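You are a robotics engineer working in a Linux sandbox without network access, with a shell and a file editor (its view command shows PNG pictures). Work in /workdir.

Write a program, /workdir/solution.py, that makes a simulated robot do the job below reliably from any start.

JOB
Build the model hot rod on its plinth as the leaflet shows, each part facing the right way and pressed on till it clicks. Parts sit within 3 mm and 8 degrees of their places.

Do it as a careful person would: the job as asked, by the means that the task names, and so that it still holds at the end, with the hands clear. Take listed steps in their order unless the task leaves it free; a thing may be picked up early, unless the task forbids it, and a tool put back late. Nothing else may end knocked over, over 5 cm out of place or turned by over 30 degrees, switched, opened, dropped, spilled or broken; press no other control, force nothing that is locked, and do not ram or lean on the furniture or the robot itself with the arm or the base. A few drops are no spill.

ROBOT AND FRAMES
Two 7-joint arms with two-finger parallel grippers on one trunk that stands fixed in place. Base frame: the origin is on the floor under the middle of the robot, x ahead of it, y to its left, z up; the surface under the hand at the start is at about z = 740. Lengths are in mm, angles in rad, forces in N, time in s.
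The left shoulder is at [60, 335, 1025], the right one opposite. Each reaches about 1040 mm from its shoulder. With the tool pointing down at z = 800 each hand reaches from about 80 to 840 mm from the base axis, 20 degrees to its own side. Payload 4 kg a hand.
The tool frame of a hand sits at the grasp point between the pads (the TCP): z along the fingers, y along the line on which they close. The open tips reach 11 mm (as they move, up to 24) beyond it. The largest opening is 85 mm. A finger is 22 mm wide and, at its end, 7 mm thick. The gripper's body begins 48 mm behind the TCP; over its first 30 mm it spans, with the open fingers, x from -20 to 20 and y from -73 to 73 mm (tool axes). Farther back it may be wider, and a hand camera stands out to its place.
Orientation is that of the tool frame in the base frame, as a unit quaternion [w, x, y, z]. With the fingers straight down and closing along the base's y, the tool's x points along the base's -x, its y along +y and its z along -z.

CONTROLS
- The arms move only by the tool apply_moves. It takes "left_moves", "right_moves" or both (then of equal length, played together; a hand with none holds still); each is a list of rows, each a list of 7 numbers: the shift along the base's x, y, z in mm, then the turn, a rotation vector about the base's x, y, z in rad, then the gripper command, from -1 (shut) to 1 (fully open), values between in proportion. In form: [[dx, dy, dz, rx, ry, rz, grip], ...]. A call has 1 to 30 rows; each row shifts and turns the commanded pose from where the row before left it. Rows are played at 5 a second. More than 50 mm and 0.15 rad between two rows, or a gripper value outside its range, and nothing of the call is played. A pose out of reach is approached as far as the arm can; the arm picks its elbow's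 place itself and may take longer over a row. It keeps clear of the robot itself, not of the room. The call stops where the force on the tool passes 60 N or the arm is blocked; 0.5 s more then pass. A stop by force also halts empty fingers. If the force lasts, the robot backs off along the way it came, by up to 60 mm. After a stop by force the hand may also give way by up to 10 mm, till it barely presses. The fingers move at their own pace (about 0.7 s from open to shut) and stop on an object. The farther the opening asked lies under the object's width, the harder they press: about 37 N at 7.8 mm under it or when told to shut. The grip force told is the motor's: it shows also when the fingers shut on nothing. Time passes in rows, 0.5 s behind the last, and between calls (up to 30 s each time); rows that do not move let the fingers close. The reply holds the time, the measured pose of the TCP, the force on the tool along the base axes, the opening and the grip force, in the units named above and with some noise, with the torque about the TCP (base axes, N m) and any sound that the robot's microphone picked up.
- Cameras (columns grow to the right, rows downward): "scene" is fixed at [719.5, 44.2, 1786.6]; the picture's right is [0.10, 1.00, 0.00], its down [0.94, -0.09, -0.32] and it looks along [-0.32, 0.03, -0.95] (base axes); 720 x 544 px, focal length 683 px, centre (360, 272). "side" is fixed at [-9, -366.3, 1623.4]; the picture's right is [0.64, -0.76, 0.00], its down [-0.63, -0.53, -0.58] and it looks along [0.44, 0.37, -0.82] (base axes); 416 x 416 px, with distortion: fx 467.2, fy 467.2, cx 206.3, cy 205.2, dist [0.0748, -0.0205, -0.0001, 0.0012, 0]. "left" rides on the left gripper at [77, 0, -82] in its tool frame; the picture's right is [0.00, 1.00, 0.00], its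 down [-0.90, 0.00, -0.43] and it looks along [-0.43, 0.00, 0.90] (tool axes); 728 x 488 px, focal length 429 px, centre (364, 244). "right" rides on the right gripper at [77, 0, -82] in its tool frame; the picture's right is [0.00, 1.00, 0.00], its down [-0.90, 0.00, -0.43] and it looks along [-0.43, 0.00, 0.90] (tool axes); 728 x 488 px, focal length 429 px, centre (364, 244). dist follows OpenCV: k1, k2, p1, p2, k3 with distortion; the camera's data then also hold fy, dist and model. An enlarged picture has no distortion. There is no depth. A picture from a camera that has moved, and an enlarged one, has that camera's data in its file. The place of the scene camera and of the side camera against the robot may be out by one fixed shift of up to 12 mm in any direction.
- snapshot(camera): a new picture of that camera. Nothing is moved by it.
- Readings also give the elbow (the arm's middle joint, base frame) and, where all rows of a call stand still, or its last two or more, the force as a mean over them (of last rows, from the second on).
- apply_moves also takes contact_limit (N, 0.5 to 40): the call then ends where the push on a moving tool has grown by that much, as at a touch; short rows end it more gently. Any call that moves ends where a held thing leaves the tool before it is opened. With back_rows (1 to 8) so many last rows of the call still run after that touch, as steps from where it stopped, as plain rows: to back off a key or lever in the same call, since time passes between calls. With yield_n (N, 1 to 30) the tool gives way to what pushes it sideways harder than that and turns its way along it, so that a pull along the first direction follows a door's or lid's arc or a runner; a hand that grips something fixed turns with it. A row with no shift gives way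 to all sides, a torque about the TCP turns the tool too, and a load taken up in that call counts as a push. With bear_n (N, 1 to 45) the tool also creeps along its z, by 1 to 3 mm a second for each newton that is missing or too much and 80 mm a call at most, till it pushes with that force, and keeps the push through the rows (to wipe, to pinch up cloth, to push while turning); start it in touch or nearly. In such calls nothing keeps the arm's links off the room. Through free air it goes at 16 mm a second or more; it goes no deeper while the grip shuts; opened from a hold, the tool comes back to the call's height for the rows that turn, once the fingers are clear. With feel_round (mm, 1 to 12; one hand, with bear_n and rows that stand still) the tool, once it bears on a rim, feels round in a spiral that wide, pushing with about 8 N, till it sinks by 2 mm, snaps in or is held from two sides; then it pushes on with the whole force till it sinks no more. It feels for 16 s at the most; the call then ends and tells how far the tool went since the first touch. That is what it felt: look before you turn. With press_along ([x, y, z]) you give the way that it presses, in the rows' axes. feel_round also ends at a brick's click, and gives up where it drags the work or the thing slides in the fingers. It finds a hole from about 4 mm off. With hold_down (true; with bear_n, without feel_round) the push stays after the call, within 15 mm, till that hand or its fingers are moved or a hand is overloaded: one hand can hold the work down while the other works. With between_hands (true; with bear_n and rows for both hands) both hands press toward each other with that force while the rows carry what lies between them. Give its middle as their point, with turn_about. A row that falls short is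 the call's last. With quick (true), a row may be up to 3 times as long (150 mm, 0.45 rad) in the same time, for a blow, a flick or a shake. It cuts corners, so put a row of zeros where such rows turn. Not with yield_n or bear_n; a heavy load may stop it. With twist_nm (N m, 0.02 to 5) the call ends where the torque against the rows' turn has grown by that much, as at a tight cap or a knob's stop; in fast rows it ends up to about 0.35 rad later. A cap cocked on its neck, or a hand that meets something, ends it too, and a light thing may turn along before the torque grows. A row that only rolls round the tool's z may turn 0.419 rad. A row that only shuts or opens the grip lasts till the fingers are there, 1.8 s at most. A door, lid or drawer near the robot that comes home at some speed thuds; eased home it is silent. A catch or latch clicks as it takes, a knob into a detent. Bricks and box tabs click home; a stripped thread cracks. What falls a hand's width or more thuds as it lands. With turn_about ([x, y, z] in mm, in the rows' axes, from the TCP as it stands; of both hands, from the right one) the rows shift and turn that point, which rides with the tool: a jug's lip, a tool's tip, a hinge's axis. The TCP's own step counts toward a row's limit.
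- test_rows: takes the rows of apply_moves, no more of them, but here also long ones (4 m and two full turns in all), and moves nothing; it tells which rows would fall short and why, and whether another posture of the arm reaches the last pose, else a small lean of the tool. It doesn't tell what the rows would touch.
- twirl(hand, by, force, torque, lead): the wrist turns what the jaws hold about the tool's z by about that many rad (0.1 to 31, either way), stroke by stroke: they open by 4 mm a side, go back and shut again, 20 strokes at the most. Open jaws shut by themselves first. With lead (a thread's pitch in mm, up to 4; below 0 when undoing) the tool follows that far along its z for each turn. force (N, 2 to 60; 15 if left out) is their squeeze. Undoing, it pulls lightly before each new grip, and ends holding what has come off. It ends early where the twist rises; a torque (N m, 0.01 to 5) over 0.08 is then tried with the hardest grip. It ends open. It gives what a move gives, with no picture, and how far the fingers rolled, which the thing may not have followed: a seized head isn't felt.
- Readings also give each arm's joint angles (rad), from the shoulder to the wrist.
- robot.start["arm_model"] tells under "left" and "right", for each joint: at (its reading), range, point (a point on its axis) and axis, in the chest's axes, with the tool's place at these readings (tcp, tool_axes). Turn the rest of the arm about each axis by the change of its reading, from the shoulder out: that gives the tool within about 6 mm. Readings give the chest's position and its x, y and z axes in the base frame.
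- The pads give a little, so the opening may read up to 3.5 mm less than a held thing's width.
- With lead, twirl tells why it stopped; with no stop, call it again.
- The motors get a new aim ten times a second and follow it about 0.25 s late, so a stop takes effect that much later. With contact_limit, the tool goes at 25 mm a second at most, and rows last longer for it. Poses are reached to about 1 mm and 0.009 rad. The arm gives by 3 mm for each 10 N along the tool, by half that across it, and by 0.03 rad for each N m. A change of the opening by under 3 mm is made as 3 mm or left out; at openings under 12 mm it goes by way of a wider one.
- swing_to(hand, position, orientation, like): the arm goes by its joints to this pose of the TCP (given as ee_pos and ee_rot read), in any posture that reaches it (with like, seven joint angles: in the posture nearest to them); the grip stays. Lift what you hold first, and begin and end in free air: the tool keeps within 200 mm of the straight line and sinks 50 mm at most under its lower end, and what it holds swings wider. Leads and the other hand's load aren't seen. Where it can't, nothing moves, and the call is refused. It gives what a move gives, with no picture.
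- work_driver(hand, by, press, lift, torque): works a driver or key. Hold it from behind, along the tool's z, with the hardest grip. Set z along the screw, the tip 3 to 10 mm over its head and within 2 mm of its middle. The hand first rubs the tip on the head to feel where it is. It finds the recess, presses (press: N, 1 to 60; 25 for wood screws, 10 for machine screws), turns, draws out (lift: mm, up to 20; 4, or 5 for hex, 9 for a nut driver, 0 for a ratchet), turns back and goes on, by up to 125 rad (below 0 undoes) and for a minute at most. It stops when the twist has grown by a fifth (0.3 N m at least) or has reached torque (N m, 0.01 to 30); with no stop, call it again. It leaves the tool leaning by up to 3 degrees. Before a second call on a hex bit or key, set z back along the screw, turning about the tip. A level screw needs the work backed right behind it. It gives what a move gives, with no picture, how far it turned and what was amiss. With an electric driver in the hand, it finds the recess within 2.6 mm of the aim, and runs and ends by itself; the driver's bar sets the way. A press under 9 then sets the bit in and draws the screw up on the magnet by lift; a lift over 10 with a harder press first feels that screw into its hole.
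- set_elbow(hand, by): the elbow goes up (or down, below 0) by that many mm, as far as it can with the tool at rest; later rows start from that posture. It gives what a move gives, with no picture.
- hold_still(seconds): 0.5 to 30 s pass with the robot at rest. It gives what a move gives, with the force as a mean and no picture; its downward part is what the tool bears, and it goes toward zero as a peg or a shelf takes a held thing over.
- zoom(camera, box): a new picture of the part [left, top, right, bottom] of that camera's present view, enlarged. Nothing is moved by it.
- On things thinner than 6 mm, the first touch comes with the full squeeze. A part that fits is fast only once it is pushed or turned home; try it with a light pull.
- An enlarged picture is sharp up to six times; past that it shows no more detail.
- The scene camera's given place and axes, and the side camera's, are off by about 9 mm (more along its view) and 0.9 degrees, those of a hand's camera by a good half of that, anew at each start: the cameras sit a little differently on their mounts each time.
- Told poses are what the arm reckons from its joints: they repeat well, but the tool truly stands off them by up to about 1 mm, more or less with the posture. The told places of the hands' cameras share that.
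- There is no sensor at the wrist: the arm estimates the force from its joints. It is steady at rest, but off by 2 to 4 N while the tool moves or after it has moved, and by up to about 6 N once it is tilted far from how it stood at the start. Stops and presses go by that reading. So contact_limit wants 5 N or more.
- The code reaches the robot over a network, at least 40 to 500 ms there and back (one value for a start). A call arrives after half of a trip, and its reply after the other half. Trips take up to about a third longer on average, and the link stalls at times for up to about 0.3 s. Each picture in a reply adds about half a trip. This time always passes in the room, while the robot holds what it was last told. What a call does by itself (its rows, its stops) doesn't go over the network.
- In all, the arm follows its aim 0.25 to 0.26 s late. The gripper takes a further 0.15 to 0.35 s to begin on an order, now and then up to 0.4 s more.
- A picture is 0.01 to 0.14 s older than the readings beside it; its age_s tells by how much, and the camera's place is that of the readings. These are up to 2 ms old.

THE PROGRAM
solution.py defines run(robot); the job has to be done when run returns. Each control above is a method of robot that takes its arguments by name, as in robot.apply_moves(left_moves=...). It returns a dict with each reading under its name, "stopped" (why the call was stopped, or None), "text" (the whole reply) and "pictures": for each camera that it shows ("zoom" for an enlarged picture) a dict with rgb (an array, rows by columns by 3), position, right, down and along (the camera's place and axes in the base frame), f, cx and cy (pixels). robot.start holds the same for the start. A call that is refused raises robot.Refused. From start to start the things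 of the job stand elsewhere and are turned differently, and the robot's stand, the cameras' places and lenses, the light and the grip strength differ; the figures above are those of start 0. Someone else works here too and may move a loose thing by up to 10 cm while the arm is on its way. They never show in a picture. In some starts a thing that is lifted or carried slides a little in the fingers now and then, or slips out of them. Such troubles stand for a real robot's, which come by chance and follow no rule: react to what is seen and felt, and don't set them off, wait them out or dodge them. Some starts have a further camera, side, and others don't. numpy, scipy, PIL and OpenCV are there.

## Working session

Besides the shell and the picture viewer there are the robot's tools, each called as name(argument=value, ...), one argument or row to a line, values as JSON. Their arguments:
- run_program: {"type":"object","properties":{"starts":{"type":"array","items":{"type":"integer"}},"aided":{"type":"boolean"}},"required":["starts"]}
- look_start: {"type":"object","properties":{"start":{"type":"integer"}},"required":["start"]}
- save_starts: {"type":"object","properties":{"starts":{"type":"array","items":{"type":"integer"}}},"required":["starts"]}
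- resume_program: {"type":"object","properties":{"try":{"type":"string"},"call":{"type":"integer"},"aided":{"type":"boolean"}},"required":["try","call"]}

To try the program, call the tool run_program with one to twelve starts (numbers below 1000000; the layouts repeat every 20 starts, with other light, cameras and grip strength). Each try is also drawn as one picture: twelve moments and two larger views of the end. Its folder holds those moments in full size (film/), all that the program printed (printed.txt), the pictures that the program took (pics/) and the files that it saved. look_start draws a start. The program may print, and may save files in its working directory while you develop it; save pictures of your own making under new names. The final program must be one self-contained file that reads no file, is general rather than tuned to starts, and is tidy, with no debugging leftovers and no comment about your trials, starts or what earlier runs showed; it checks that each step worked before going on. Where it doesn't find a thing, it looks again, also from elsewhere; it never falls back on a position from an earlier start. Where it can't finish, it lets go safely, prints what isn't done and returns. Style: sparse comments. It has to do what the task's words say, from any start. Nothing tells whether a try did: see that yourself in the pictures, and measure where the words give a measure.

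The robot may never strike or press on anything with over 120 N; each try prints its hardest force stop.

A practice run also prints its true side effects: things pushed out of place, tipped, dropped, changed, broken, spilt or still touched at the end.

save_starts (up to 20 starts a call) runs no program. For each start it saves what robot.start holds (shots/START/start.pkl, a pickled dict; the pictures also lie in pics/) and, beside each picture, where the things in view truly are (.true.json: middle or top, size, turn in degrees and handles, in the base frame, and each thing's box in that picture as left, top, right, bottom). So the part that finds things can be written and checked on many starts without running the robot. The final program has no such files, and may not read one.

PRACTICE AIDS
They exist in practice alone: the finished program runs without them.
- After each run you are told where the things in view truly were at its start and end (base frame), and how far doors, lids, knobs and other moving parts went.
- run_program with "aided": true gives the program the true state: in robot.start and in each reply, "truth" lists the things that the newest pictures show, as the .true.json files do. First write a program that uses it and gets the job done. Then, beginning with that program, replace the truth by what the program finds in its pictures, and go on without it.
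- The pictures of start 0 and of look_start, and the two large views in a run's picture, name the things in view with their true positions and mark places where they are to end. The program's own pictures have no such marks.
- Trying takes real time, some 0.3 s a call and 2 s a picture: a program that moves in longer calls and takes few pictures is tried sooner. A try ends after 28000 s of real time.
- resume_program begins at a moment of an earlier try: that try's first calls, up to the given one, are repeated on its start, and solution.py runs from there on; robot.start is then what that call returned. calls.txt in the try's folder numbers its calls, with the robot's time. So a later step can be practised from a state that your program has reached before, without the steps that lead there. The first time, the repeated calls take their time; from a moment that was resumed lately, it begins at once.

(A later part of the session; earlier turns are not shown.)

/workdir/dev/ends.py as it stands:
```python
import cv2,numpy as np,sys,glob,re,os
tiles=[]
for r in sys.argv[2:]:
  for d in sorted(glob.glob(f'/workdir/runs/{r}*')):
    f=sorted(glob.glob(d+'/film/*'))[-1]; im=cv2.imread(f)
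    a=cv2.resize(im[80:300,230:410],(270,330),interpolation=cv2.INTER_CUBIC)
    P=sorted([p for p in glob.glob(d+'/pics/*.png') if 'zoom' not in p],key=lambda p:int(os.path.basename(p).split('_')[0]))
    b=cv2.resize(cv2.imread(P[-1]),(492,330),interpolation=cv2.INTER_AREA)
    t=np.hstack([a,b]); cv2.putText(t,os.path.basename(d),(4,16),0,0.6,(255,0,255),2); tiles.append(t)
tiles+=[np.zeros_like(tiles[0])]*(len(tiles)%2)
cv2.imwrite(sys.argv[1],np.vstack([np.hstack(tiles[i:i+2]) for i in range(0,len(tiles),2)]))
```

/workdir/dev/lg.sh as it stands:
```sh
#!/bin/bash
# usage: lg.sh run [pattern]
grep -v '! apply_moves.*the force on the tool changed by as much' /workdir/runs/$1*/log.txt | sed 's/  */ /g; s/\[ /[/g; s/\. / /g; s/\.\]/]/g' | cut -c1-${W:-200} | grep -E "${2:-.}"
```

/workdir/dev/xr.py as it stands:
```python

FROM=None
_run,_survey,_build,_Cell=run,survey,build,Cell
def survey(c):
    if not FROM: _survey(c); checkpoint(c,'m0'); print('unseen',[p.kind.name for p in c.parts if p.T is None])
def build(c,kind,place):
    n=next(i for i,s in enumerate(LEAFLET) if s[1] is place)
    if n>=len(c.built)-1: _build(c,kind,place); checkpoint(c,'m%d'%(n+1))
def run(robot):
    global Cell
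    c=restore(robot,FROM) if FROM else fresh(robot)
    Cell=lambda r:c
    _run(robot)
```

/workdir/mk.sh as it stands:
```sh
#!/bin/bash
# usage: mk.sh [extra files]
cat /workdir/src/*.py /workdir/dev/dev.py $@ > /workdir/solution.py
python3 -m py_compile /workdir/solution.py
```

run_program(
  starts=[442,443,444,451,455,460,467],
)

```text
start 442: the program ran to its end; ended at 2692 s after 1343 calls; force stops 0; side effects: none; picture: runs/051_start442/film.png
truly, at the start (base frame, mm): chassis plinth middle [482.0, 151.0, 767.0], turned -5.0 degrees; narrow wheel middle [348.0, 463.0, 768.0], turned -88.0 degrees; narrow wheel middle [351.0, 373.0, 768.0], turned -88.0 degrees; wide wheel middle [339.0, -29.0, 773.0], turned -86.0 degrees; wide wheel middle [344.0, -119.0, 773.0], turned -86.0 degrees; engine block middle [545.0, 386.0, 766.0], turned -138.0 degrees; ribbed blower middle [629.0, 398.0, 758.0], turned -58.0 degrees; air scoop middle [555.0, 577.0, 757.0], turned 77.0 degrees; radiator middle [412.0, 444.0, 751.0], turned 180.0 degrees; headlamp bar middle [432.0, 327.0, 752.0], turned -90.0 degrees; exhaust stack middle [404.0, 502.0, 747.0], turned -94.0 degrees; exhaust stack middle [509.0, 524.0, 755.0], turned -82.0 degrees; car body middle [477.0, -68.0, 766.0], turned 85.0 degrees; bucket seat middle [521.0, -274.0, 755.0], turned 102.0 degrees; bucket seat middle [535.0, -165.0, 759.0], turned -81.0 degrees; steering column middle [452.0, -204.0, 758.0], turned -70.0 degrees
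truly, at the end (base frame, mm): chassis plinth middle [481.0, 152.0, 767.0], turned -5.0 degrees; narrow wheel middle [390.0, 118.0, 777.0], turned -5.0 degrees; narrow wheel middle [397.0, 202.0, 777.0], turned -5.0 degrees; wide wheel middle [553.0, 102.0, 782.0], turned -5.0 degrees; wide wheel middle [561.0, 190.0, 782.0], turned -5.0 degrees; engine block middle [437.0, 156.0, 806.0], turned -5.0 degrees; ribbed blower middle [429.0, 157.0, 828.0], turned -4.0 degrees; air scoop middle [433.0, 156.0, 842.0], turned -5.0 degrees; radiator middle [395.0, 160.0, 811.0], turned -5.0 degrees; headlamp bar middle [378.0, 161.0, 800.0], turned -5.0 degrees; exhaust stack middle [431.0, 123.0, 805.0], turned 175.0 degrees; exhaust stack middle [436.0, 190.0, 805.0], turned -5.0 degrees; car body middle [507.0, 150.0, 807.0], turned -5.0 degrees; bucket seat middle [524.0, 161.0, 819.0], turned -5.0 degrees; bucket seat middle [522.0, 136.0, 819.0], turned -5.0 degrees; steering column middle [494.0, 139.0, 819.0], turned -6.0 degrees
Trying the steering column again, because the steering column is not where it was.
The hot rod is built.

start 443: the program ran to its end; ended at 2196 s after 1297 calls; force stops 1, the hardest at 60 N; side effects: none; picture: runs/051_start443/film.png
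truly, at the start (base frame, mm): chassis plinth middle [599.0, -43.0, 767.0], turned -88.0 degrees; narrow wheel middle [446.0, 280.0, 768.0], turned -88.0 degrees; narrow wheel middle [449.0, 190.0, 768.0], turned -88.0 degrees; wide wheel middle [460.0, -202.0, 773.0], turned -95.0 degrees; wide wheel middle [451.0, -292.0, 773.0], turned -95.0 degrees; engine block middle [598.0, 165.0, 766.0], turned -172.0 degrees; ribbed blower middle [514.0, 282.0, 754.0], turned -89.0 degrees; air scoop middle [524.0, 351.0, 757.0], turned 162.0 degrees; radiator middle [660.0, 250.0, 754.0], turned 59.0 degrees; headlamp bar middle [736.0, 160.0, 750.0], turned -15.0 degrees; exhaust stack middle [610.0, 319.0, 755.0], turned -144.0 degrees; exhaust stack middle [693.0, 315.0, 765.0], turned -90.0 degrees; car body middle [580.0, -255.0, 766.0], turned -90.0 degrees; bucket seat middle [630.0, -434.0, 759.0], turned -77.0 degrees; bucket seat middle [526.0, -370.0, 756.0], turned 64.0 degrees; steering column middle [519.0, -434.0, 755.0], turned -165.0 degrees
truly, at the end (base frame, mm): chassis plinth middle [607.0, -46.0, 767.0], turned -84.0 degrees; narrow wheel middle [557.0, 38.0, 777.0], turned -84.0 degrees; narrow wheel middle [640.0, 46.0, 777.0], turned -84.0 degrees; wide wheel middle [571.0, -126.0, 782.0], turned -84.0 degrees; wide wheel middle [659.0, -117.0, 782.0], turned -84.0 degrees; engine block middle [603.0, -1.0, 806.0], turned -84.0 degrees; ribbed blower middle [602.0, 7.0, 828.0], turned -84.0 degrees; air scoop middle [602.0, 3.0, 842.0], turned -85.0 degrees; radiator middle [599.0, 41.0, 811.0], turned -84.0 degrees; headlamp bar middle [597.0, 58.0, 800.0], turned -84.0 degrees; exhaust stack middle [569.0, -1.0, 805.0], turned 96.0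 degrees; exhaust stack middle [636.0, 5.0, 805.0], turned -84.0 degrees; car body middle [610.0, -72.0, 807.0], turned -84.0 degrees; bucket seat middle [599.0, -89.0, 819.0], turned -84.0 degrees; bucket seat middle [624.0, -86.0, 819.0], turned -84.0 degrees; steering column middle [596.0, -61.0, 819.0], turned -85.0 degrees
Trying the windscreen again, because the fingers have no room to put the windscreen on.
Trying the windscreen again, because the windscreen has turned in the grip.
The hot rod is built.

start 444: the program ran to its end; ended at 2136 s after 1305 calls; force stops 0; side effects: none; picture: runs/051_start444/film.png
truly, at the start (base frame, mm): chassis plinth middle [403.0, 23.0, 767.0], turned 92.0 degrees; narrow wheel middle [247.0, 286.0, 768.0], turned -90.0 degrees; narrow wheel middle [248.0, 196.0, 768.0], turned -90.0 degrees; wide wheel middle [263.0, -156.0, 773.0], turned -91.0 degrees; wide wheel middle [261.0, -246.0, 773.0], turned -91.0 degrees; engine block middle [328.0, 335.0, 766.0], turned 51.0 degrees; ribbed blower middle [449.0, 222.0, 758.0], turned -87.0 degrees; air scoop middle [474.0, 421.0, 757.0], turned -34.0 degrees; radiator middle [520.0, 191.0, 754.0], turned -47.0 degrees; headlamp bar middle [521.0, 290.0, 754.0], turned 141.0 degrees; exhaust stack middle [447.0, 352.0, 755.0], turned 163.0 degrees; exhaust stack middle [493.0, 365.0, 765.0], turned -90.0 degrees; car body middle [356.0, -239.0, 766.0], turned -4.0 degrees; bucket seat middle [439.0, -366.0, 759.0], turned -130.0 degrees; bucket seat middle [434.0, -326.0, 759.0], turned 12.0 degrees; steering column middle [519.0, -333.0, 755.0], turned 3.0 degrees
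truly, at the end (base frame, mm): chassis plinth middle [404.0, 23.0, 767.0], turned 92.0 degrees; narrow wheel middle [449.0, -63.0, 777.0], turned 92.0 degrees; narrow wheel middle [365.0, -66.0, 777.0], turned 92.0 degrees; wide wheel middle [446.0, 101.0, 782.0], turned 92.0 degrees; wide wheel middle [357.0, 98.0, 782.0], turned 92.0 degrees; engine block middle [406.0, -22.0, 806.0], turned 92.0 degrees; ribbed blower middle [406.0, -30.0, 828.0], turned 92.0 degrees; air scoop middle [406.0, -26.0, 842.0], turned 93.0 degrees; radiator middle [407.0, -64.0, 811.0], turned 92.0 degrees; headlamp bar middle [408.0, -81.0, 800.0], turned 92.0 degrees; exhaust stack middle [439.0, -24.0, 805.0], turned -88.0 degrees; exhaust stack middle [372.0, -26.0, 805.0], turned 92.0 degrees; car body middle [403.0, 49.0, 807.0], turned 92.0 degrees; bucket seat middle [415.0, 66.0, 819.0], turned 93.0 degrees; bucket seat middle [390.0, 65.0, 819.0], turned 91.0 degrees; steering column middle [416.0, 37.0, 819.0], turned 92.0 degrees
Trying the tank again, because the tank is not in the grip.
Trying the tank again, because the tank is not where it was.
The hot rod is built.

start 451: the program ran to its end; ended at 2330 s after 1311 calls; force stops 0; side effects: none; picture: runs/051_start451/film.png
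truly, at the start (base frame, mm): chassis plinth middle [470.0, 70.0, 767.0], turned -90.0 degrees; narrow wheel middle [302.0, 369.0, 768.0], turned -98.0 degrees; narrow wheel middle [290.0, 280.0, 768.0], turned -98.0 degrees; wide wheel middle [285.0, -121.0, 773.0], turned -86.0 degrees; wide wheel middle [291.0, -211.0, 773.0], turned -86.0 degrees; engine block middle [399.0, 275.0, 766.0], turned 55.0 degrees; ribbed blower middle [436.0, 394.0, 758.0], turned -83.0 degrees; air scoop middle [426.0, 466.0, 757.0], turned 90.0 degrees; radiator middle [513.0, 324.0, 754.0], turned 38.0 degrees; headlamp bar middle [365.0, 370.0, 746.0], turned -4.0 degrees; exhaust stack middle [490.0, 435.0, 755.0], turned -10.0 degrees; exhaust stack middle [549.0, 414.0, 765.0], turned -92.0 degrees; car body middle [406.0, -238.0, 766.0], turned 7.0 degrees; bucket seat middle [493.0, -349.0, 755.0], turned -126.0 degrees; bucket seat middle [402.0, -322.0, 759.0], turned 109.0 degrees; steering column middle [454.0, -301.0, 758.0], turned -109.0 degrees
truly, at the end (base frame, mm): chassis plinth middle [471.0, 71.0, 767.0], turned -90.0 degrees; narrow wheel middle [429.0, 159.0, 777.0], turned -90.0 degrees; narrow wheel middle [513.0, 159.0, 777.0], turned -90.0 degrees; wide wheel middle [427.0, -5.0, 782.0], turned -90.0 degrees; wide wheel middle [516.0, -5.0, 782.0], turned -90.0 degrees; engine block middle [471.0, 116.0, 806.0], turned -90.0 degrees; ribbed blower middle [471.0, 124.0, 828.0], turned -90.0 degrees; air scoop middle [471.0, 120.0, 842.0], turned -91.0 degrees; radiator middle [471.0, 158.0, 810.0], turned -89.0 degrees; headlamp bar middle [471.0, 175.0, 800.0], turned -91.0 degrees; exhaust stack middle [438.0, 119.0, 805.0], turned 90.0 degrees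; exhaust stack middle [505.0, 119.0, 805.0], turned -90.0 degrees; car body middle [471.0, 45.0, 807.0], turned -90.0 degrees; bucket seat middle [459.0, 29.0, 819.0], turned -89.0 degrees; bucket seat middle [484.0, 29.0, 819.0], turned -90.0 degrees; steering column middle [459.0, 57.0, 819.0], turned -90.0 degrees
Trying the engine block again, because the engine block is not in the grip.
Trying the headlamp bar again, because the headlamp bar is not where it was.
Trying the radiator again, because the left hand did not get through: stopped in row 3 (left hand): the held thing left the tool; the commanded pose is now the measured one.
The hot rod is built.

start 455: the program ran to its end; ended at 2628 s after 1421 calls; force stops 0; side effects: none; picture: runs/051_start455/film.png
truly, at the start (base frame, mm): chassis plinth middle [420.0, 108.0, 767.0], turned 20.0 degrees; narrow wheel middle [303.0, 397.0, 768.0], turned -95.0 degrees; narrow wheel middle [296.0, 308.0, 768.0], turned -95.0 degrees; wide wheel middle [294.0, -58.0, 773.0], turned -94.0 degrees; wide wheel middle [287.0, -147.0, 773.0], turned -94.0 degrees; engine block middle [368.0, 349.0, 766.0], turned 66.0 degrees; ribbed blower middle [408.0, 427.0, 758.0], turned -82.0 degrees; air scoop middle [518.0, 529.0, 752.0], turned -110.0 degrees; radiator middle [451.0, 288.0, 754.0], turned 154.0 degrees; headlamp bar middle [528.0, 324.0, 754.0], turned -102.0 degrees; exhaust stack middle [497.0, 458.0, 755.0], turned 22.0 degrees; exhaust stack middle [343.0, 473.0, 747.0], turned -13.0 degrees; car body middle [424.0, -132.0, 766.0], turned 179.0 degrees; bucket seat middle [443.0, -229.0, 759.0], turned 73.0 degrees; bucket seat middle [487.0, -239.0, 759.0], turned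 -53.0 degrees; steering column middle [558.0, -254.0, 758.0], turned -2.0 degrees
truly, at the end (base frame, mm): chassis plinth middle [419.0, 108.0, 767.0], turned 20.0 degrees; narrow wheel middle [351.0, 38.0, 777.0], turned 20.0 degrees; narrow wheel middle [322.0, 118.0, 777.0], turned 20.0 degrees; wide wheel middle [506.0, 92.0, 782.0], turned 20.0 degrees; wide wheel middle [476.0, 175.0, 782.0], turned 20.0 degrees; engine block middle [377.0, 93.0, 806.0], turned 20.0 degrees; ribbed blower middle [370.0, 90.0, 828.0], turned 20.0 degrees; air scoop middle [373.0, 91.0, 842.0], turned 19.0 degrees; radiator middle [338.0, 78.0, 811.0], turned 20.0 degrees; headlamp bar middle [322.0, 73.0, 800.0], turned 19.0 degrees; exhaust stack middle [363.0, 123.0, 805.0], turned 19.0 degrees; exhaust stack middle [386.0, 60.0, 805.0], turned -160.0 degrees; car body middle [444.0, 117.0, 807.0], turned 20.0 degrees; bucket seat middle [463.0, 110.0, 819.0], turned 20.0 degrees; bucket seat middle [455.0, 134.0, 819.0], turned 19.0 degrees; steering column middle [436.0, 101.0, 819.0], turned 23.0 degrees
Trying the steering column again, because the right hand did not get through: out of reach.
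Trying the steering column again, because the right hand did not get through: stopped in row 3 (right hand): the force on the tool changed by as much as was asked; the commanded pose now lies on the row's line, as far along as the tool got.
Trying the steering column again, because the right hand did not get through: stopped in row 3 (right hand): the force on the tool changed by as much as was asked; the commanded pose now lies on the row's line, as far along as the tool got.
The hot rod is built.

start 460: the program ran to its end; ended at 2408 s after 1363 calls; force stops 0; side effects: none; picture: runs/051_start460/film.png
truly, at the start (base frame, mm): chassis plinth middle [520.0, 70.0, 767.0], turned -90.0 degrees; narrow wheel middle [339.0, 421.0, 768.0], turned -87.0 degrees; narrow wheel middle [344.0, 331.0, 768.0], turned -87.0 degrees; wide wheel middle [361.0, -154.0, 773.0], turned -96.0 degrees; wide wheel middle [352.0, -244.0, 773.0], turned -96.0 degrees; engine block middle [435.0, 259.0, 766.0], turned -139.0 degrees; ribbed blower middle [642.0, 350.0, 750.0], turned 82.0 degrees; air scoop middle [445.0, 495.0, 751.0], turned -164.0 degrees; radiator middle [604.0, 292.0, 754.0], turned -126.0 degrees; headlamp bar middle [438.0, 370.0, 754.0], turned 88.0 degrees; exhaust stack middle [522.0, 415.0, 765.0], turned 90.0 degrees; exhaust stack middle [567.0, 408.0, 755.0], turned -1.0 degrees; car body middle [438.0, -210.0, 766.0], turned 43.0 degrees; bucket seat middle [567.0, -323.0, 759.0], turned -173.0 degrees; bucket seat middle [400.0, -278.0, 755.0], turned -12.0 degrees; steering column middle [431.0, -326.0, 754.0], turned -89.0 degrees
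truly, at the end (base frame, mm): chassis plinth middle [521.0, 70.0, 767.0], turned -90.0 degrees; narrow wheel middle [480.0, 158.0, 777.0], turned -90.0 degrees; narrow wheel middle [564.0, 158.0, 777.0], turned -90.0 degrees; wide wheel middle [476.0, -6.0, 782.0], turned -90.0 degrees; wide wheel middle [564.0, -6.0, 782.0], turned -90.0 degrees; engine block middle [521.0, 115.0, 806.0], turned -91.0 degrees; ribbed blower middle [521.0, 123.0, 828.0], turned -91.0 degrees; air scoop middle [521.0, 119.0, 842.0], turned -91.0 degrees; radiator middle [522.0, 157.0, 811.0], turned -91.0 degrees; headlamp bar middle [522.0, 174.0, 800.0], turned -90.0 degrees; exhaust stack middle [555.0, 118.0, 805.0], turned -90.0 degrees; exhaust stack middle [488.0, 118.0, 805.0], turned 90.0 degrees; car body middle [521.0, 44.0, 807.0], turned -90.0 degrees; bucket seat middle [508.0, 28.0, 819.0], turned -90.0 degrees; bucket seat middle [533.0, 28.0, 819.0], turned -91.0 degrees; steering column middle [508.0, 56.0, 819.0], turned -90.0 degrees
Trying the exhaust again, because the exhaust is not in the grip.
Trying the exhaust again, because the exhaust is not where it was.
Trying the air scoop again, because the left arm was stopped: stopped (left hand): the held thing left the tool; the commanded pose is now the measured one.
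The hot rod is built.

start 467: the program ran to its end; ended at 2745 s after 1559 calls; force stops 0; side effects: none; picture: runs/051_start467/film.png
truly, at the start (base frame, mm): chassis plinth middle [569.0, -77.0, 767.0], turned -180.0 degrees; narrow wheel middle [448.0, 235.0, 768.0], turned -90.0 degrees; narrow wheel middle [448.0, 145.0, 768.0], turned -90.0 degrees; wide wheel middle [449.0, -212.0, 773.0], turned -84.0 degrees; wide wheel middle [458.0, -301.0, 773.0], turned -84.0 degrees; engine block middle [531.0, 220.0, 766.0], turned 87.0 degrees; ribbed blower middle [667.0, 211.0, 758.0], turned -123.0 degrees; air scoop middle [512.0, 360.0, 752.0], turned -8.0 degrees; radiator middle [537.0, 292.0, 754.0], turned -177.0 degrees; headlamp bar middle [737.0, 157.0, 746.0], turned 0.0 degrees; exhaust stack middle [622.0, 315.0, 765.0], turned 90.0 degrees; exhaust stack middle [667.0, 323.0, 755.0], turned -173.0 degrees; car body middle [554.0, -230.0, 766.0], turned -10.0 degrees; bucket seat middle [532.0, -378.0, 759.0], turned -2.0 degrees; bucket seat middle [518.0, -430.0, 757.0], turned 96.0 degrees; steering column middle [571.0, -434.0, 758.0], turned 79.0 degrees
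truly, at the end (base frame, mm): chassis plinth middle [570.0, -76.0, 767.0], turned -180.0 degrees; narrow wheel middle [659.0, -118.0, 777.0], turned 0.0 degrees; narrow wheel middle [658.0, -34.0, 777.0], turned 0.0 degrees; wide wheel middle [494.0, -32.0, 782.0], turned -180.0 degrees; wide wheel middle [495.0, -120.0, 782.0], turned -180.0 degrees; engine block middle [615.0, -76.0, 806.0], turned 180.0 degrees; ribbed blower middle [623.0, -76.0, 828.0], turned 180.0 degrees; air scoop middle [619.0, -76.0, 842.0], turned -180.0 degrees; radiator middle [657.0, -76.0, 811.0], turned -180.0 degrees; headlamp bar middle [674.0, -76.0, 800.0], turned 180.0 degrees; exhaust stack middle [618.0, -42.0, 805.0], turned 0.0 degrees; exhaust stack middle [619.0, -109.0, 805.0], turned -179.0 degrees; car body middle [544.0, -76.0, 807.0], turned -180.0 degrees; bucket seat middle [528.0, -63.0, 819.0], turned -180.0 degrees; bucket seat middle [529.0, -89.0, 819.0], turned 180.0 degrees; steering column middle [557.0, -63.0, 819.0], turned -180.0 degrees
Trying the exhaust again, because the left arm was stopped: stopped (left hand): the held thing left the tool; the commanded pose is now the measured one.
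Trying the air scoop again, because the air scoop has not clicked on.
Trying the air scoop again, because the air scoop has not clicked on.
The hot rod is built.
```

```bash
cd /workdir; cp -r src src_051; cp solution.py final_051.py; python3 dev/ends.py /tmp/ends.png 051_start; grep -n -i "stop\|force" runs/051_start443/calls.txt | head -20; awk '{print $4}' runs/051_start443/calls.txt | sort | uniq -c; ls runs/051_start443/film
```

```text
    680 apply_moves
    173 hold_still
     73 snapshot
    178 swing_to
    192 zoom
00_0s.png
01_60s.png
02_132s.png
03_253s.png
04_352s.png
05_547s.png
06_751s.png
07_1148s.png
08_1343s.png
09_1571s.png
10_1937s.png
11_2196s.png
```

View /tmp/ends.png

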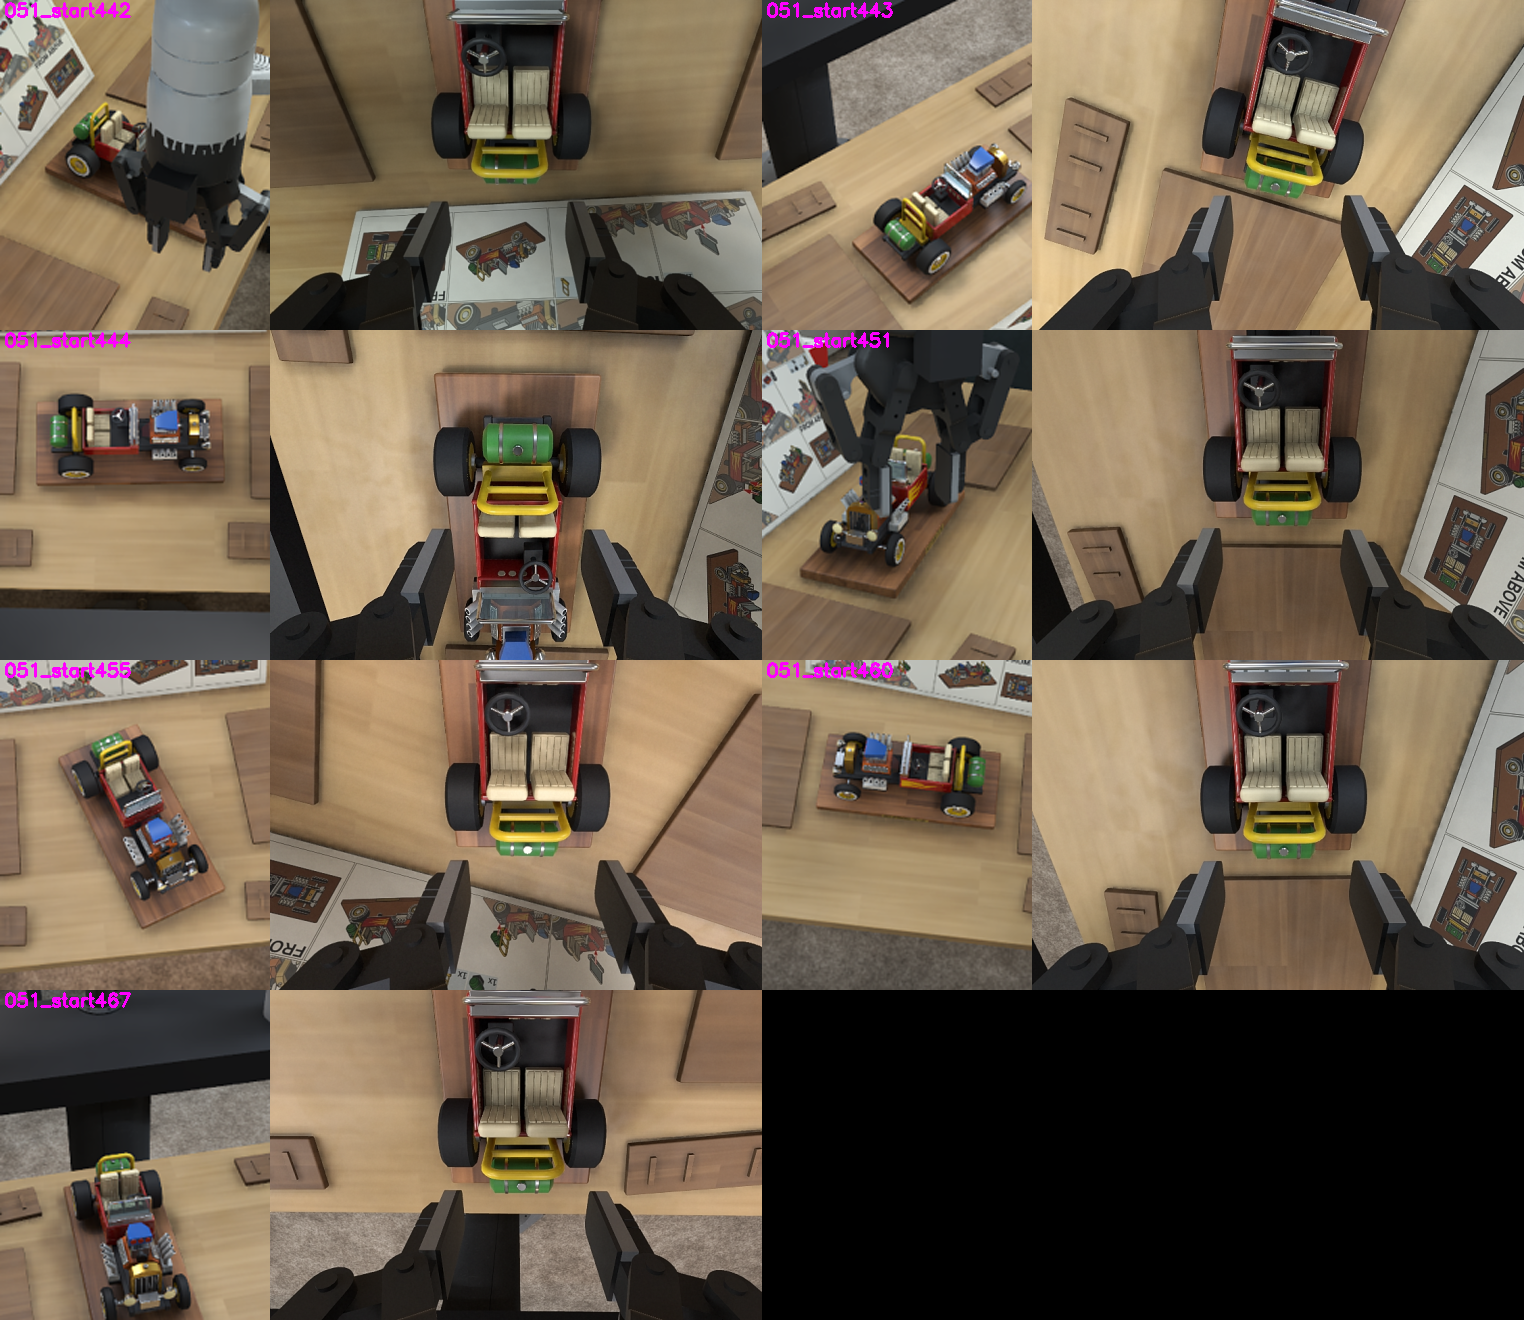

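```bash
cd /workdir; for r in 442 451 444; do ls runs/051_start$r/film | tail -1; tail -4 runs/051_start$r/calls.txt | tr '\n' ';'; echo; done
```

```text
11_2692s.png
1338 2685.7 s apply_moves;1339 2686.7 s apply_moves;1340 2689.5 s swing_to;1341 2692.2 s swing_to;
11_2330s.png
1308 2324.3 s apply_moves;1309 2325.2 s apply_moves;1310 2327.5 s swing_to;1311 2329.6 s swing_to;
11_2136s.png
1302 2130.7 s apply_moves;1303 2131.4 s apply_moves;1304 2133.6 s swing_to;1305 2135.7 s swing_to;
```

View /workdir/runs/051_start451/film.png

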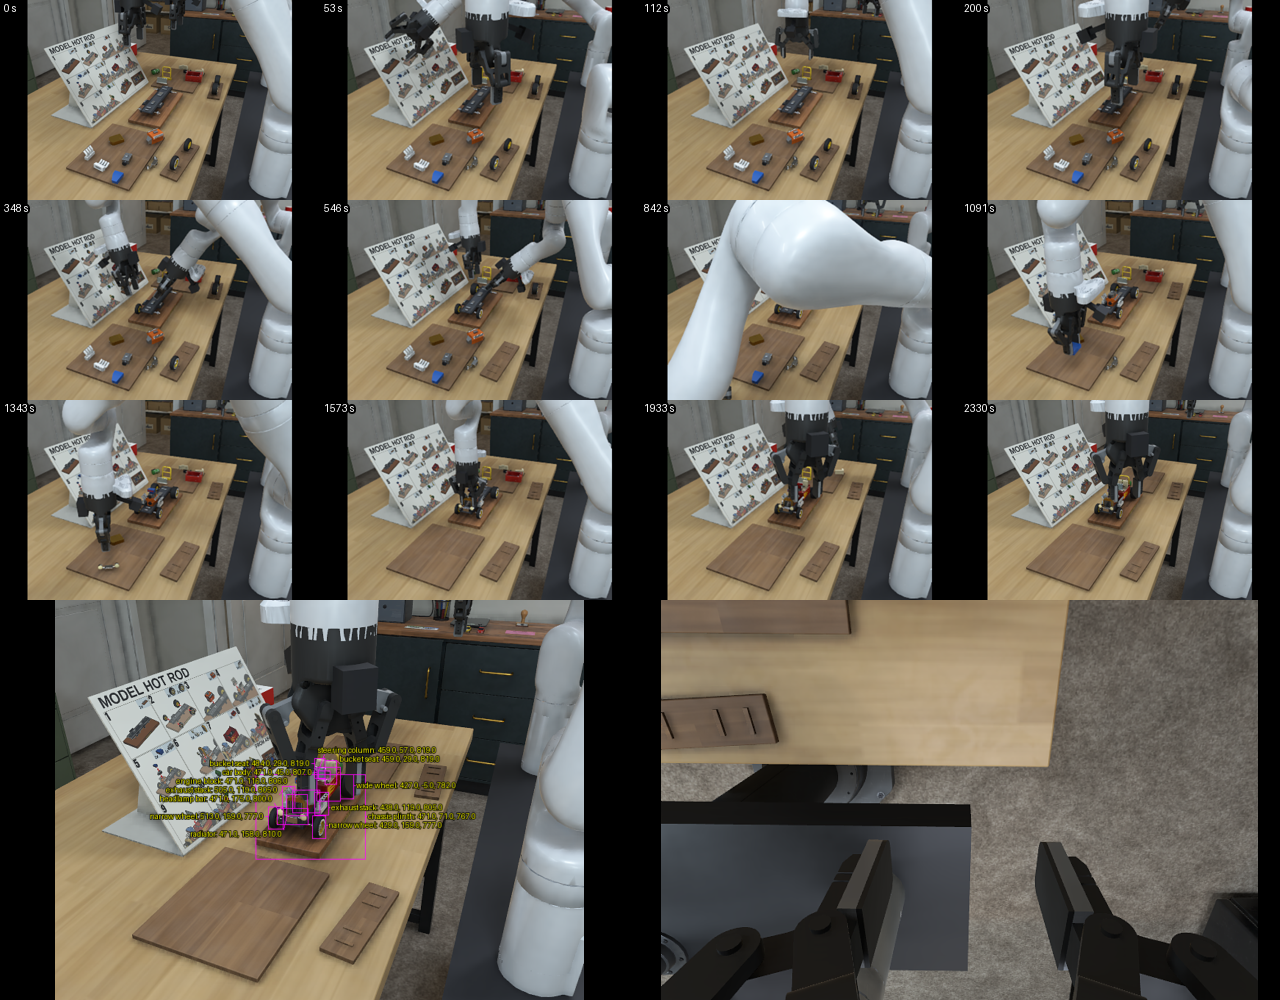

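```bash
cd /workdir; cat > /tmp/f.py <<'EOF'
import cv2,glob,numpy as np
F=sorted(glob.glob('/workdir/runs/051_start443/film/*'))
T=[]
for f in F:
    im=cv2.imread(f)[150:330,250:450]; t=cv2.resize(im,None,fx=1.8,fy=1.8,interpolation=cv2.INTER_CUBIC); cv2.putText(t,f.split('_')[-1][:-4],(4,16),0,0.6,(255,0,255),2); T.append(t)
cv2.imwrite('/tmp/f.png',np.vstack([np.hstack(T[i:i+4]) for i in (0,4,8)]))
EOF
python3 /tmp/f.py; python3 - <<'EOF'
L=[l.split() for l in open('/workdir/runs/051_start443/calls.txt')]
import itertools
# times of the tries' pauses of one second (recover)
for a,b in zip(L,L[1:]):
    if len(b)>3 and b[3]=='hold_still' and 0.95<float(b[1])-float(a[1])<1.3: print(b[0],b[1],end='; ')
EOF
```

```text
4 4.3; 7 8.2; 10 12.1; 13 16.7; 17 30.9; 23 46.5; 29 61.5; 35 66.5; 44 79.9; 50 85.3; 56 98.6; 62 112.0; 68 124.8; 74 132.6; 80 137.9; 88 180.2; 94 193.1; 100 200.7; 106 205.8; 114 245.3; 117 247.9; 128 265.4; 140 289.4; 146 298.2; 167 325.5; 177 351.0; 180 353.5; 191 371.1; 199 384.0; 205 393.1; 224 419.6; 226 420.9; 233 434.9; 236 437.3; 247 454.9; 257 471.7; 263 481.0; 281 508.3; 283 509.6; 292 532.6; 295 535.0; 306 551.1; 315 566.5; 321 575.9; 334 596.3; 343 606.1; 345 607.3; 371 654.2; 373 655.5; 380 671.0; 383 673.4; 394 693.7; 399 698.7; 420 726.8; 422 728.1; 427 740.9; 430 743.3; 441 769.4; 444 772.4; 456 803.5; 459 805.9; 470 834.1; 475 840.5; 495 867.8; 502 880.6; 505 883.0; 516 900.8; 521 907.2; 543 934.9; 550 952.4; 553 954.8; 565 974.7; 570 980.2; 588 1004.3; 590 1005.6; 595 1023.3; 598 1025.8; 609 1049.0; 614 1053.7; 629 1078.2; 631 1079.5; 636 1093.2; 639 1096.4; 650 1124.0; 660 1142.6; 663 1145.0; 674 1165.7; 679 1172.5; 697 1196.3; 699 1197.7; 704 1210.0; 707 1212.5; 717 1237.8; 728 1269.2; 731 1271.6; 742 1294.8; 747 1301.0; 765 1325.2;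 767 1326.6; 773 1342.6; 776 1344.9; 788 1365.8; 793 1374.0; 813 1401.0; 820 1414.1; 823 1416.4; 835 1440.3; 838 1443.0; 849 1463.5; 852 1465.8; 864 1485.2; 869 1491.3; 887 1515.3; 889 1516.7; 894 1536.5; 897 1538.8; 908 1566.8; 919 1586.2; 922 1588.7; 933 1609.5; 938 1615.6; 957 1640.8; 964 1655.4; 967 1657.8; 978 1681.5; 989 1703.5; 992 1705.9; 1003 1726.1; 1028 1762.0; 1035 1786.8; 1038 1789.1; 1050 1812.9; 1054 1817.5; 1059 1823.5; 1067 1833.1; 1077 1850.4; 1080 1852.8; 1091 1870.2; 1096 1876.0; 1113 1905.1; 1121 1914.2; 1131 1931.4; 1134 1933.8; 1145 1950.1; 1150 1955.9; 1165 1981.2; 1167 1982.6; 1172 1995.0; 1175 1997.4; 1187 2021.8; 1200 2044.1; 1203 2046.5; 1214 2071.5; 1219 2078.1; 1238 2103.9; 1245 2119.5; 1248 2122.7; 1259 2145.6; 1263 2149.0; 1268 2155.5; 1288 2187.0; 1290 2188.3; 
```

View /tmp/f.png

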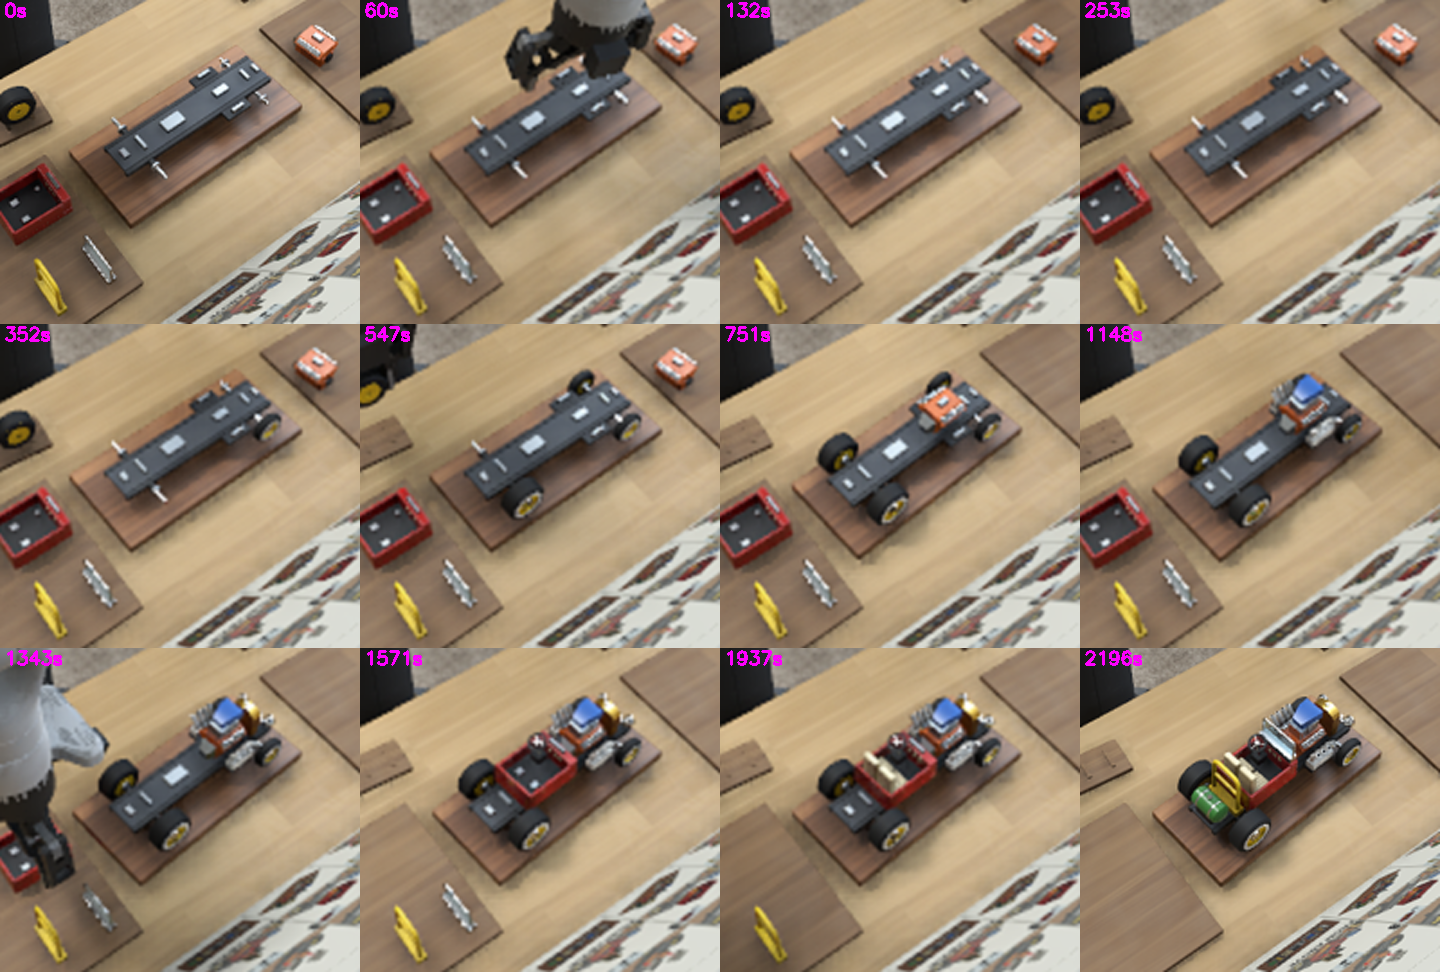

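```bash
cd /workdir; cat > dev/x8.py <<'EOF'

_build2=build
def build(c,kind,place):
    if len(c.built)<5: _build2(c,kind,place)
EOF
./mk.sh dev/xr.py dev/x8.py; cat dev/seg.sh; sed -n 300,380p runs/051_start443/calls.txt | awk '{printf "%s %s %s; ", $1,$2,substr($4,1,5)}'
```

```text
#!/bin/bash
# usage: seg.sh run from_checkpoint [exclude regex] ; N lines
W=${W:-170} dev/lg.sh $1 | awk -v a="checkpoint $2\$" '$0~a{p=1;next} /== checkpoint/{p=0} p' | grep -vE "${3:-zzzz}" | cut -d' ' -f1,4- | sed -n "${N:-1,40}p"
300 542.9 apply; 301 545.0 apply; 302 545.8 apply; 303 546.8 apply; 304 548.9 swing; 305 550.1 swing; 306 551.1 hold_; 307 551.2 zoom; 308 551.7 snaps; 309 554.4 apply; 310 557.2 swing; 311 559.9 swing; 312 562.0 apply; 313 562.8 apply; 314 565.4 apply; 315 566.5 hold_; 316 566.5 zoom; 317 567.0 snaps; 318 569.6 apply; 319 571.1 apply; 320 574.9 apply; 321 575.9 hold_; 322 576.0 zoom; 323 576.5 snaps; 324 577.7 apply; 325 578.4 apply; 326 579.2 apply; 327 585.8 apply; 328 589.7 apply; 329 590.9 apply; 330 592.1 apply; 331 593.3 apply; 332 594.5 apply; 333 595.2 apply; 334 596.3 hold_; 335 596.4 zoom; 336 596.8 snaps; 337 599.1 apply; 338 600.5 apply; 339 601.3 apply; 340 602.6 apply; 341 604.2 apply; 342 605.0 apply; 343 606.1 hold_; 344 606.1 snaps; 345 607.3 hold_; 346 607.4 zoom; 347 609.7 swing; 348 611.7 swing; 349 614.7 apply; 350 615.8 swing; 351 618.1 apply; 352 620.9 swing; 353 623.7 swing; 354 625.8 apply; 355 626.6 apply; 356 629.2 apply; 357 631.3 apply; 358 635.1 apply; 359 635.8 apply; 360 641.0 apply; 361 642.2 apply; 362 643.4 apply; 363 644.5 apply; 364 645.7 apply; 365 647.1 apply; 366 648.6 apply; 367 649.4 apply; 368 651.0 apply; 369 652.4 apply; 370 653.1 apply; 371 654.2 hold_; 372 654.3 snaps; 373 655.5 hold_; 374 655.6 zoom; 375 657.6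 swing; 376 659.3 swing; 377 668.0 swing; 378 669.0 swing; 379 670.0 apply; 380 671.0 hold_; 
```

run_program(
  starts=[443,463],
  aided=true,
)

```text
start 443: the program ran to its end; ended at 685 s after 389 calls; force stops 0; side effects: none; picture: runs/052_start443/film.png
truly, at the start (base frame, mm): chassis plinth middle [599.0, -43.0, 767.0], turned -88.0 degrees; narrow wheel middle [446.0, 280.0, 768.0], turned -88.0 degrees; narrow wheel middle [449.0, 190.0, 768.0], turned -88.0 degrees; wide wheel middle [460.0, -202.0, 773.0], turned -95.0 degrees; wide wheel middle [451.0, -292.0, 773.0], turned -95.0 degrees; engine block middle [598.0, 165.0, 766.0], turned -172.0 degrees; ribbed blower middle [514.0, 282.0, 754.0], turned -89.0 degrees; air scoop middle [524.0, 351.0, 757.0], turned 162.0 degrees; radiator middle [660.0, 250.0, 754.0], turned 59.0 degrees; headlamp bar middle [736.0, 160.0, 750.0], turned -15.0 degrees; exhaust stack middle [610.0, 319.0, 755.0], turned -144.0 degrees; exhaust stack middle [693.0, 315.0, 765.0], turned -90.0 degrees; car body middle [580.0, -255.0, 766.0], turned -90.0 degrees; bucket seat middle [630.0, -434.0, 759.0], turned -77.0 degrees; bucket seat middle [526.0, -370.0, 756.0], turned 64.0 degrees; steering column middle [519.0, -434.0, 755.0], turned -165.0 degrees
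truly, at the end (base frame, mm): chassis plinth middle [607.0, -45.0, 767.0], turned -85.0 degrees; narrow wheel middle [558.0, 40.0, 777.0], turned -85.0 degrees; narrow wheel middle [642.0, 47.0, 777.0], turned -85.0 degrees; wide wheel middle [657.0, -117.0, 782.0], turned 95.0 degrees; wide wheel middle [569.0, -124.0, 782.0], turned 95.0 degrees; engine block middle [598.0, 165.0, 766.0], turned -172.0 degrees; ribbed blower middle [514.0, 282.0, 754.0], turned -89.0 degrees; air scoop middle [524.0, 351.0, 757.0], turned 162.0 degrees; radiator middle [660.0, 250.0, 754.0], turned 59.0 degrees; headlamp bar middle [736.0, 160.0, 750.0], turned -15.0 degrees; exhaust stack middle [610.0, 319.0, 755.0], turned -144.0 degrees; exhaust stack middle [693.0, 315.0, 765.0], turned -90.0 degrees; car body middle [580.0, -255.0, 766.0], turned -90.0 degrees; bucket seat middle [630.0, -434.0, 759.0], turned -77.0 degrees; bucket seat middle [526.0, -370.0, 756.0], turned 64.0 degrees; steering column middle [519.0, -434.0, 755.0], turned -165.0 degrees
unseen []
The hot rod is built.

start 463: the program ran to its end; ended at 747 s after 366 calls; force stops 0; side effects: none; picture: runs/052_start463/film.png
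truly, at the start (base frame, mm): chassis plinth middle [599.0, -43.0, 767.0], turned -88.0 degrees; narrow wheel middle [446.0, 280.0, 768.0], turned -88.0 degrees; narrow wheel middle [449.0, 190.0, 768.0], turned -88.0 degrees; wide wheel middle [460.0, -202.0, 773.0], turned -95.0 degrees; wide wheel middle [451.0, -292.0, 773.0], turned -95.0 degrees; engine block middle [598.0, 165.0, 766.0], turned -172.0 degrees; ribbed blower middle [514.0, 282.0, 754.0], turned -89.0 degrees; air scoop middle [524.0, 351.0, 757.0], turned 162.0 degrees; radiator middle [660.0, 250.0, 754.0], turned 59.0 degrees; headlamp bar middle [736.0, 160.0, 750.0], turned -15.0 degrees; exhaust stack middle [610.0, 319.0, 755.0], turned -144.0 degrees; exhaust stack middle [693.0, 315.0, 765.0], turned -90.0 degrees; car body middle [580.0, -255.0, 766.0], turned -90.0 degrees; bucket seat middle [630.0, -434.0, 759.0], turned -77.0 degrees; bucket seat middle [526.0, -370.0, 756.0], turned 64.0 degrees; steering column middle [519.0, -434.0, 755.0], turned -165.0 degrees
truly, at the end (base frame, mm): chassis plinth middle [606.0, -44.0, 767.0], turned -86.0 degrees; narrow wheel middle [557.0, 41.0, 777.0], turned -86.0 degrees; narrow wheel middle [641.0, 47.0, 777.0], turned -86.0 degrees; wide wheel middle [568.0, -123.0, 782.0], turned -86.0 degrees; wide wheel middle [656.0, -116.0, 782.0], turned -86.0 degrees; engine block middle [598.0, 165.0, 766.0], turned -172.0 degrees; ribbed blower middle [514.0, 282.0, 754.0], turned -89.0 degrees; air scoop middle [524.0, 351.0, 757.0], turned 162.0 degrees; radiator middle [660.0, 250.0, 754.0], turned 59.0 degrees; headlamp bar middle [736.0, 160.0, 750.0], turned -15.0 degrees; exhaust stack middle [610.0, 319.0, 755.0], turned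 -144.0 degrees; exhaust stack middle [693.0, 315.0, 765.0], turned -90.0 degrees; car body middle [580.0, -255.0, 766.0], turned -90.0 degrees; bucket seat middle [630.0, -434.0, 759.0], turned -77.0 degrees; bucket seat middle [526.0, -370.0, 756.0], turned 64.0 degrees; steering column middle [519.0, -434.0, 755.0], turned -165.0 degrees
unseen []
The hot rod is built.
```

```bash
cd /workdir && cp final_051.py solution.py && cmp final.py final_051.py && diff -r src src_051 -x __pycache__ && echo same && wc -l solution.py && ls
```

```text
same
2668 solution.py
__pycache__
dev
final.py
final_049.py
final_051.py
mk.sh
pics
runs
shots
solution.py
src
src_025
src_026
src_030
src_031
src_036
src_041
src_043
src_047
src_049
src_051
start0
```

```bash
cd /workdir && cat dev/seg.sh; ls -d */ | head -30; ls tries 2>/dev/null | tail -12
```

```text
#!/bin/bash
# usage: seg.sh run from_checkpoint [exclude regex] ; N lines
W=${W:-170} dev/lg.sh $1 | awk -v a="checkpoint $2\$" '$0~a{p=1;next} /== checkpoint/{p=0} p' | grep -vE "${3:-zzzz}" | cut -d' ' -f1,4- | sed -n "${N:-1,40}p"
__pycache__/
dev/
pics/
runs/
shots/
src/
src_025/
src_026/
src_030/
src_031/
src_036/
src_041/
src_043/
src_047/
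src_049/
src_051/
start0/
```

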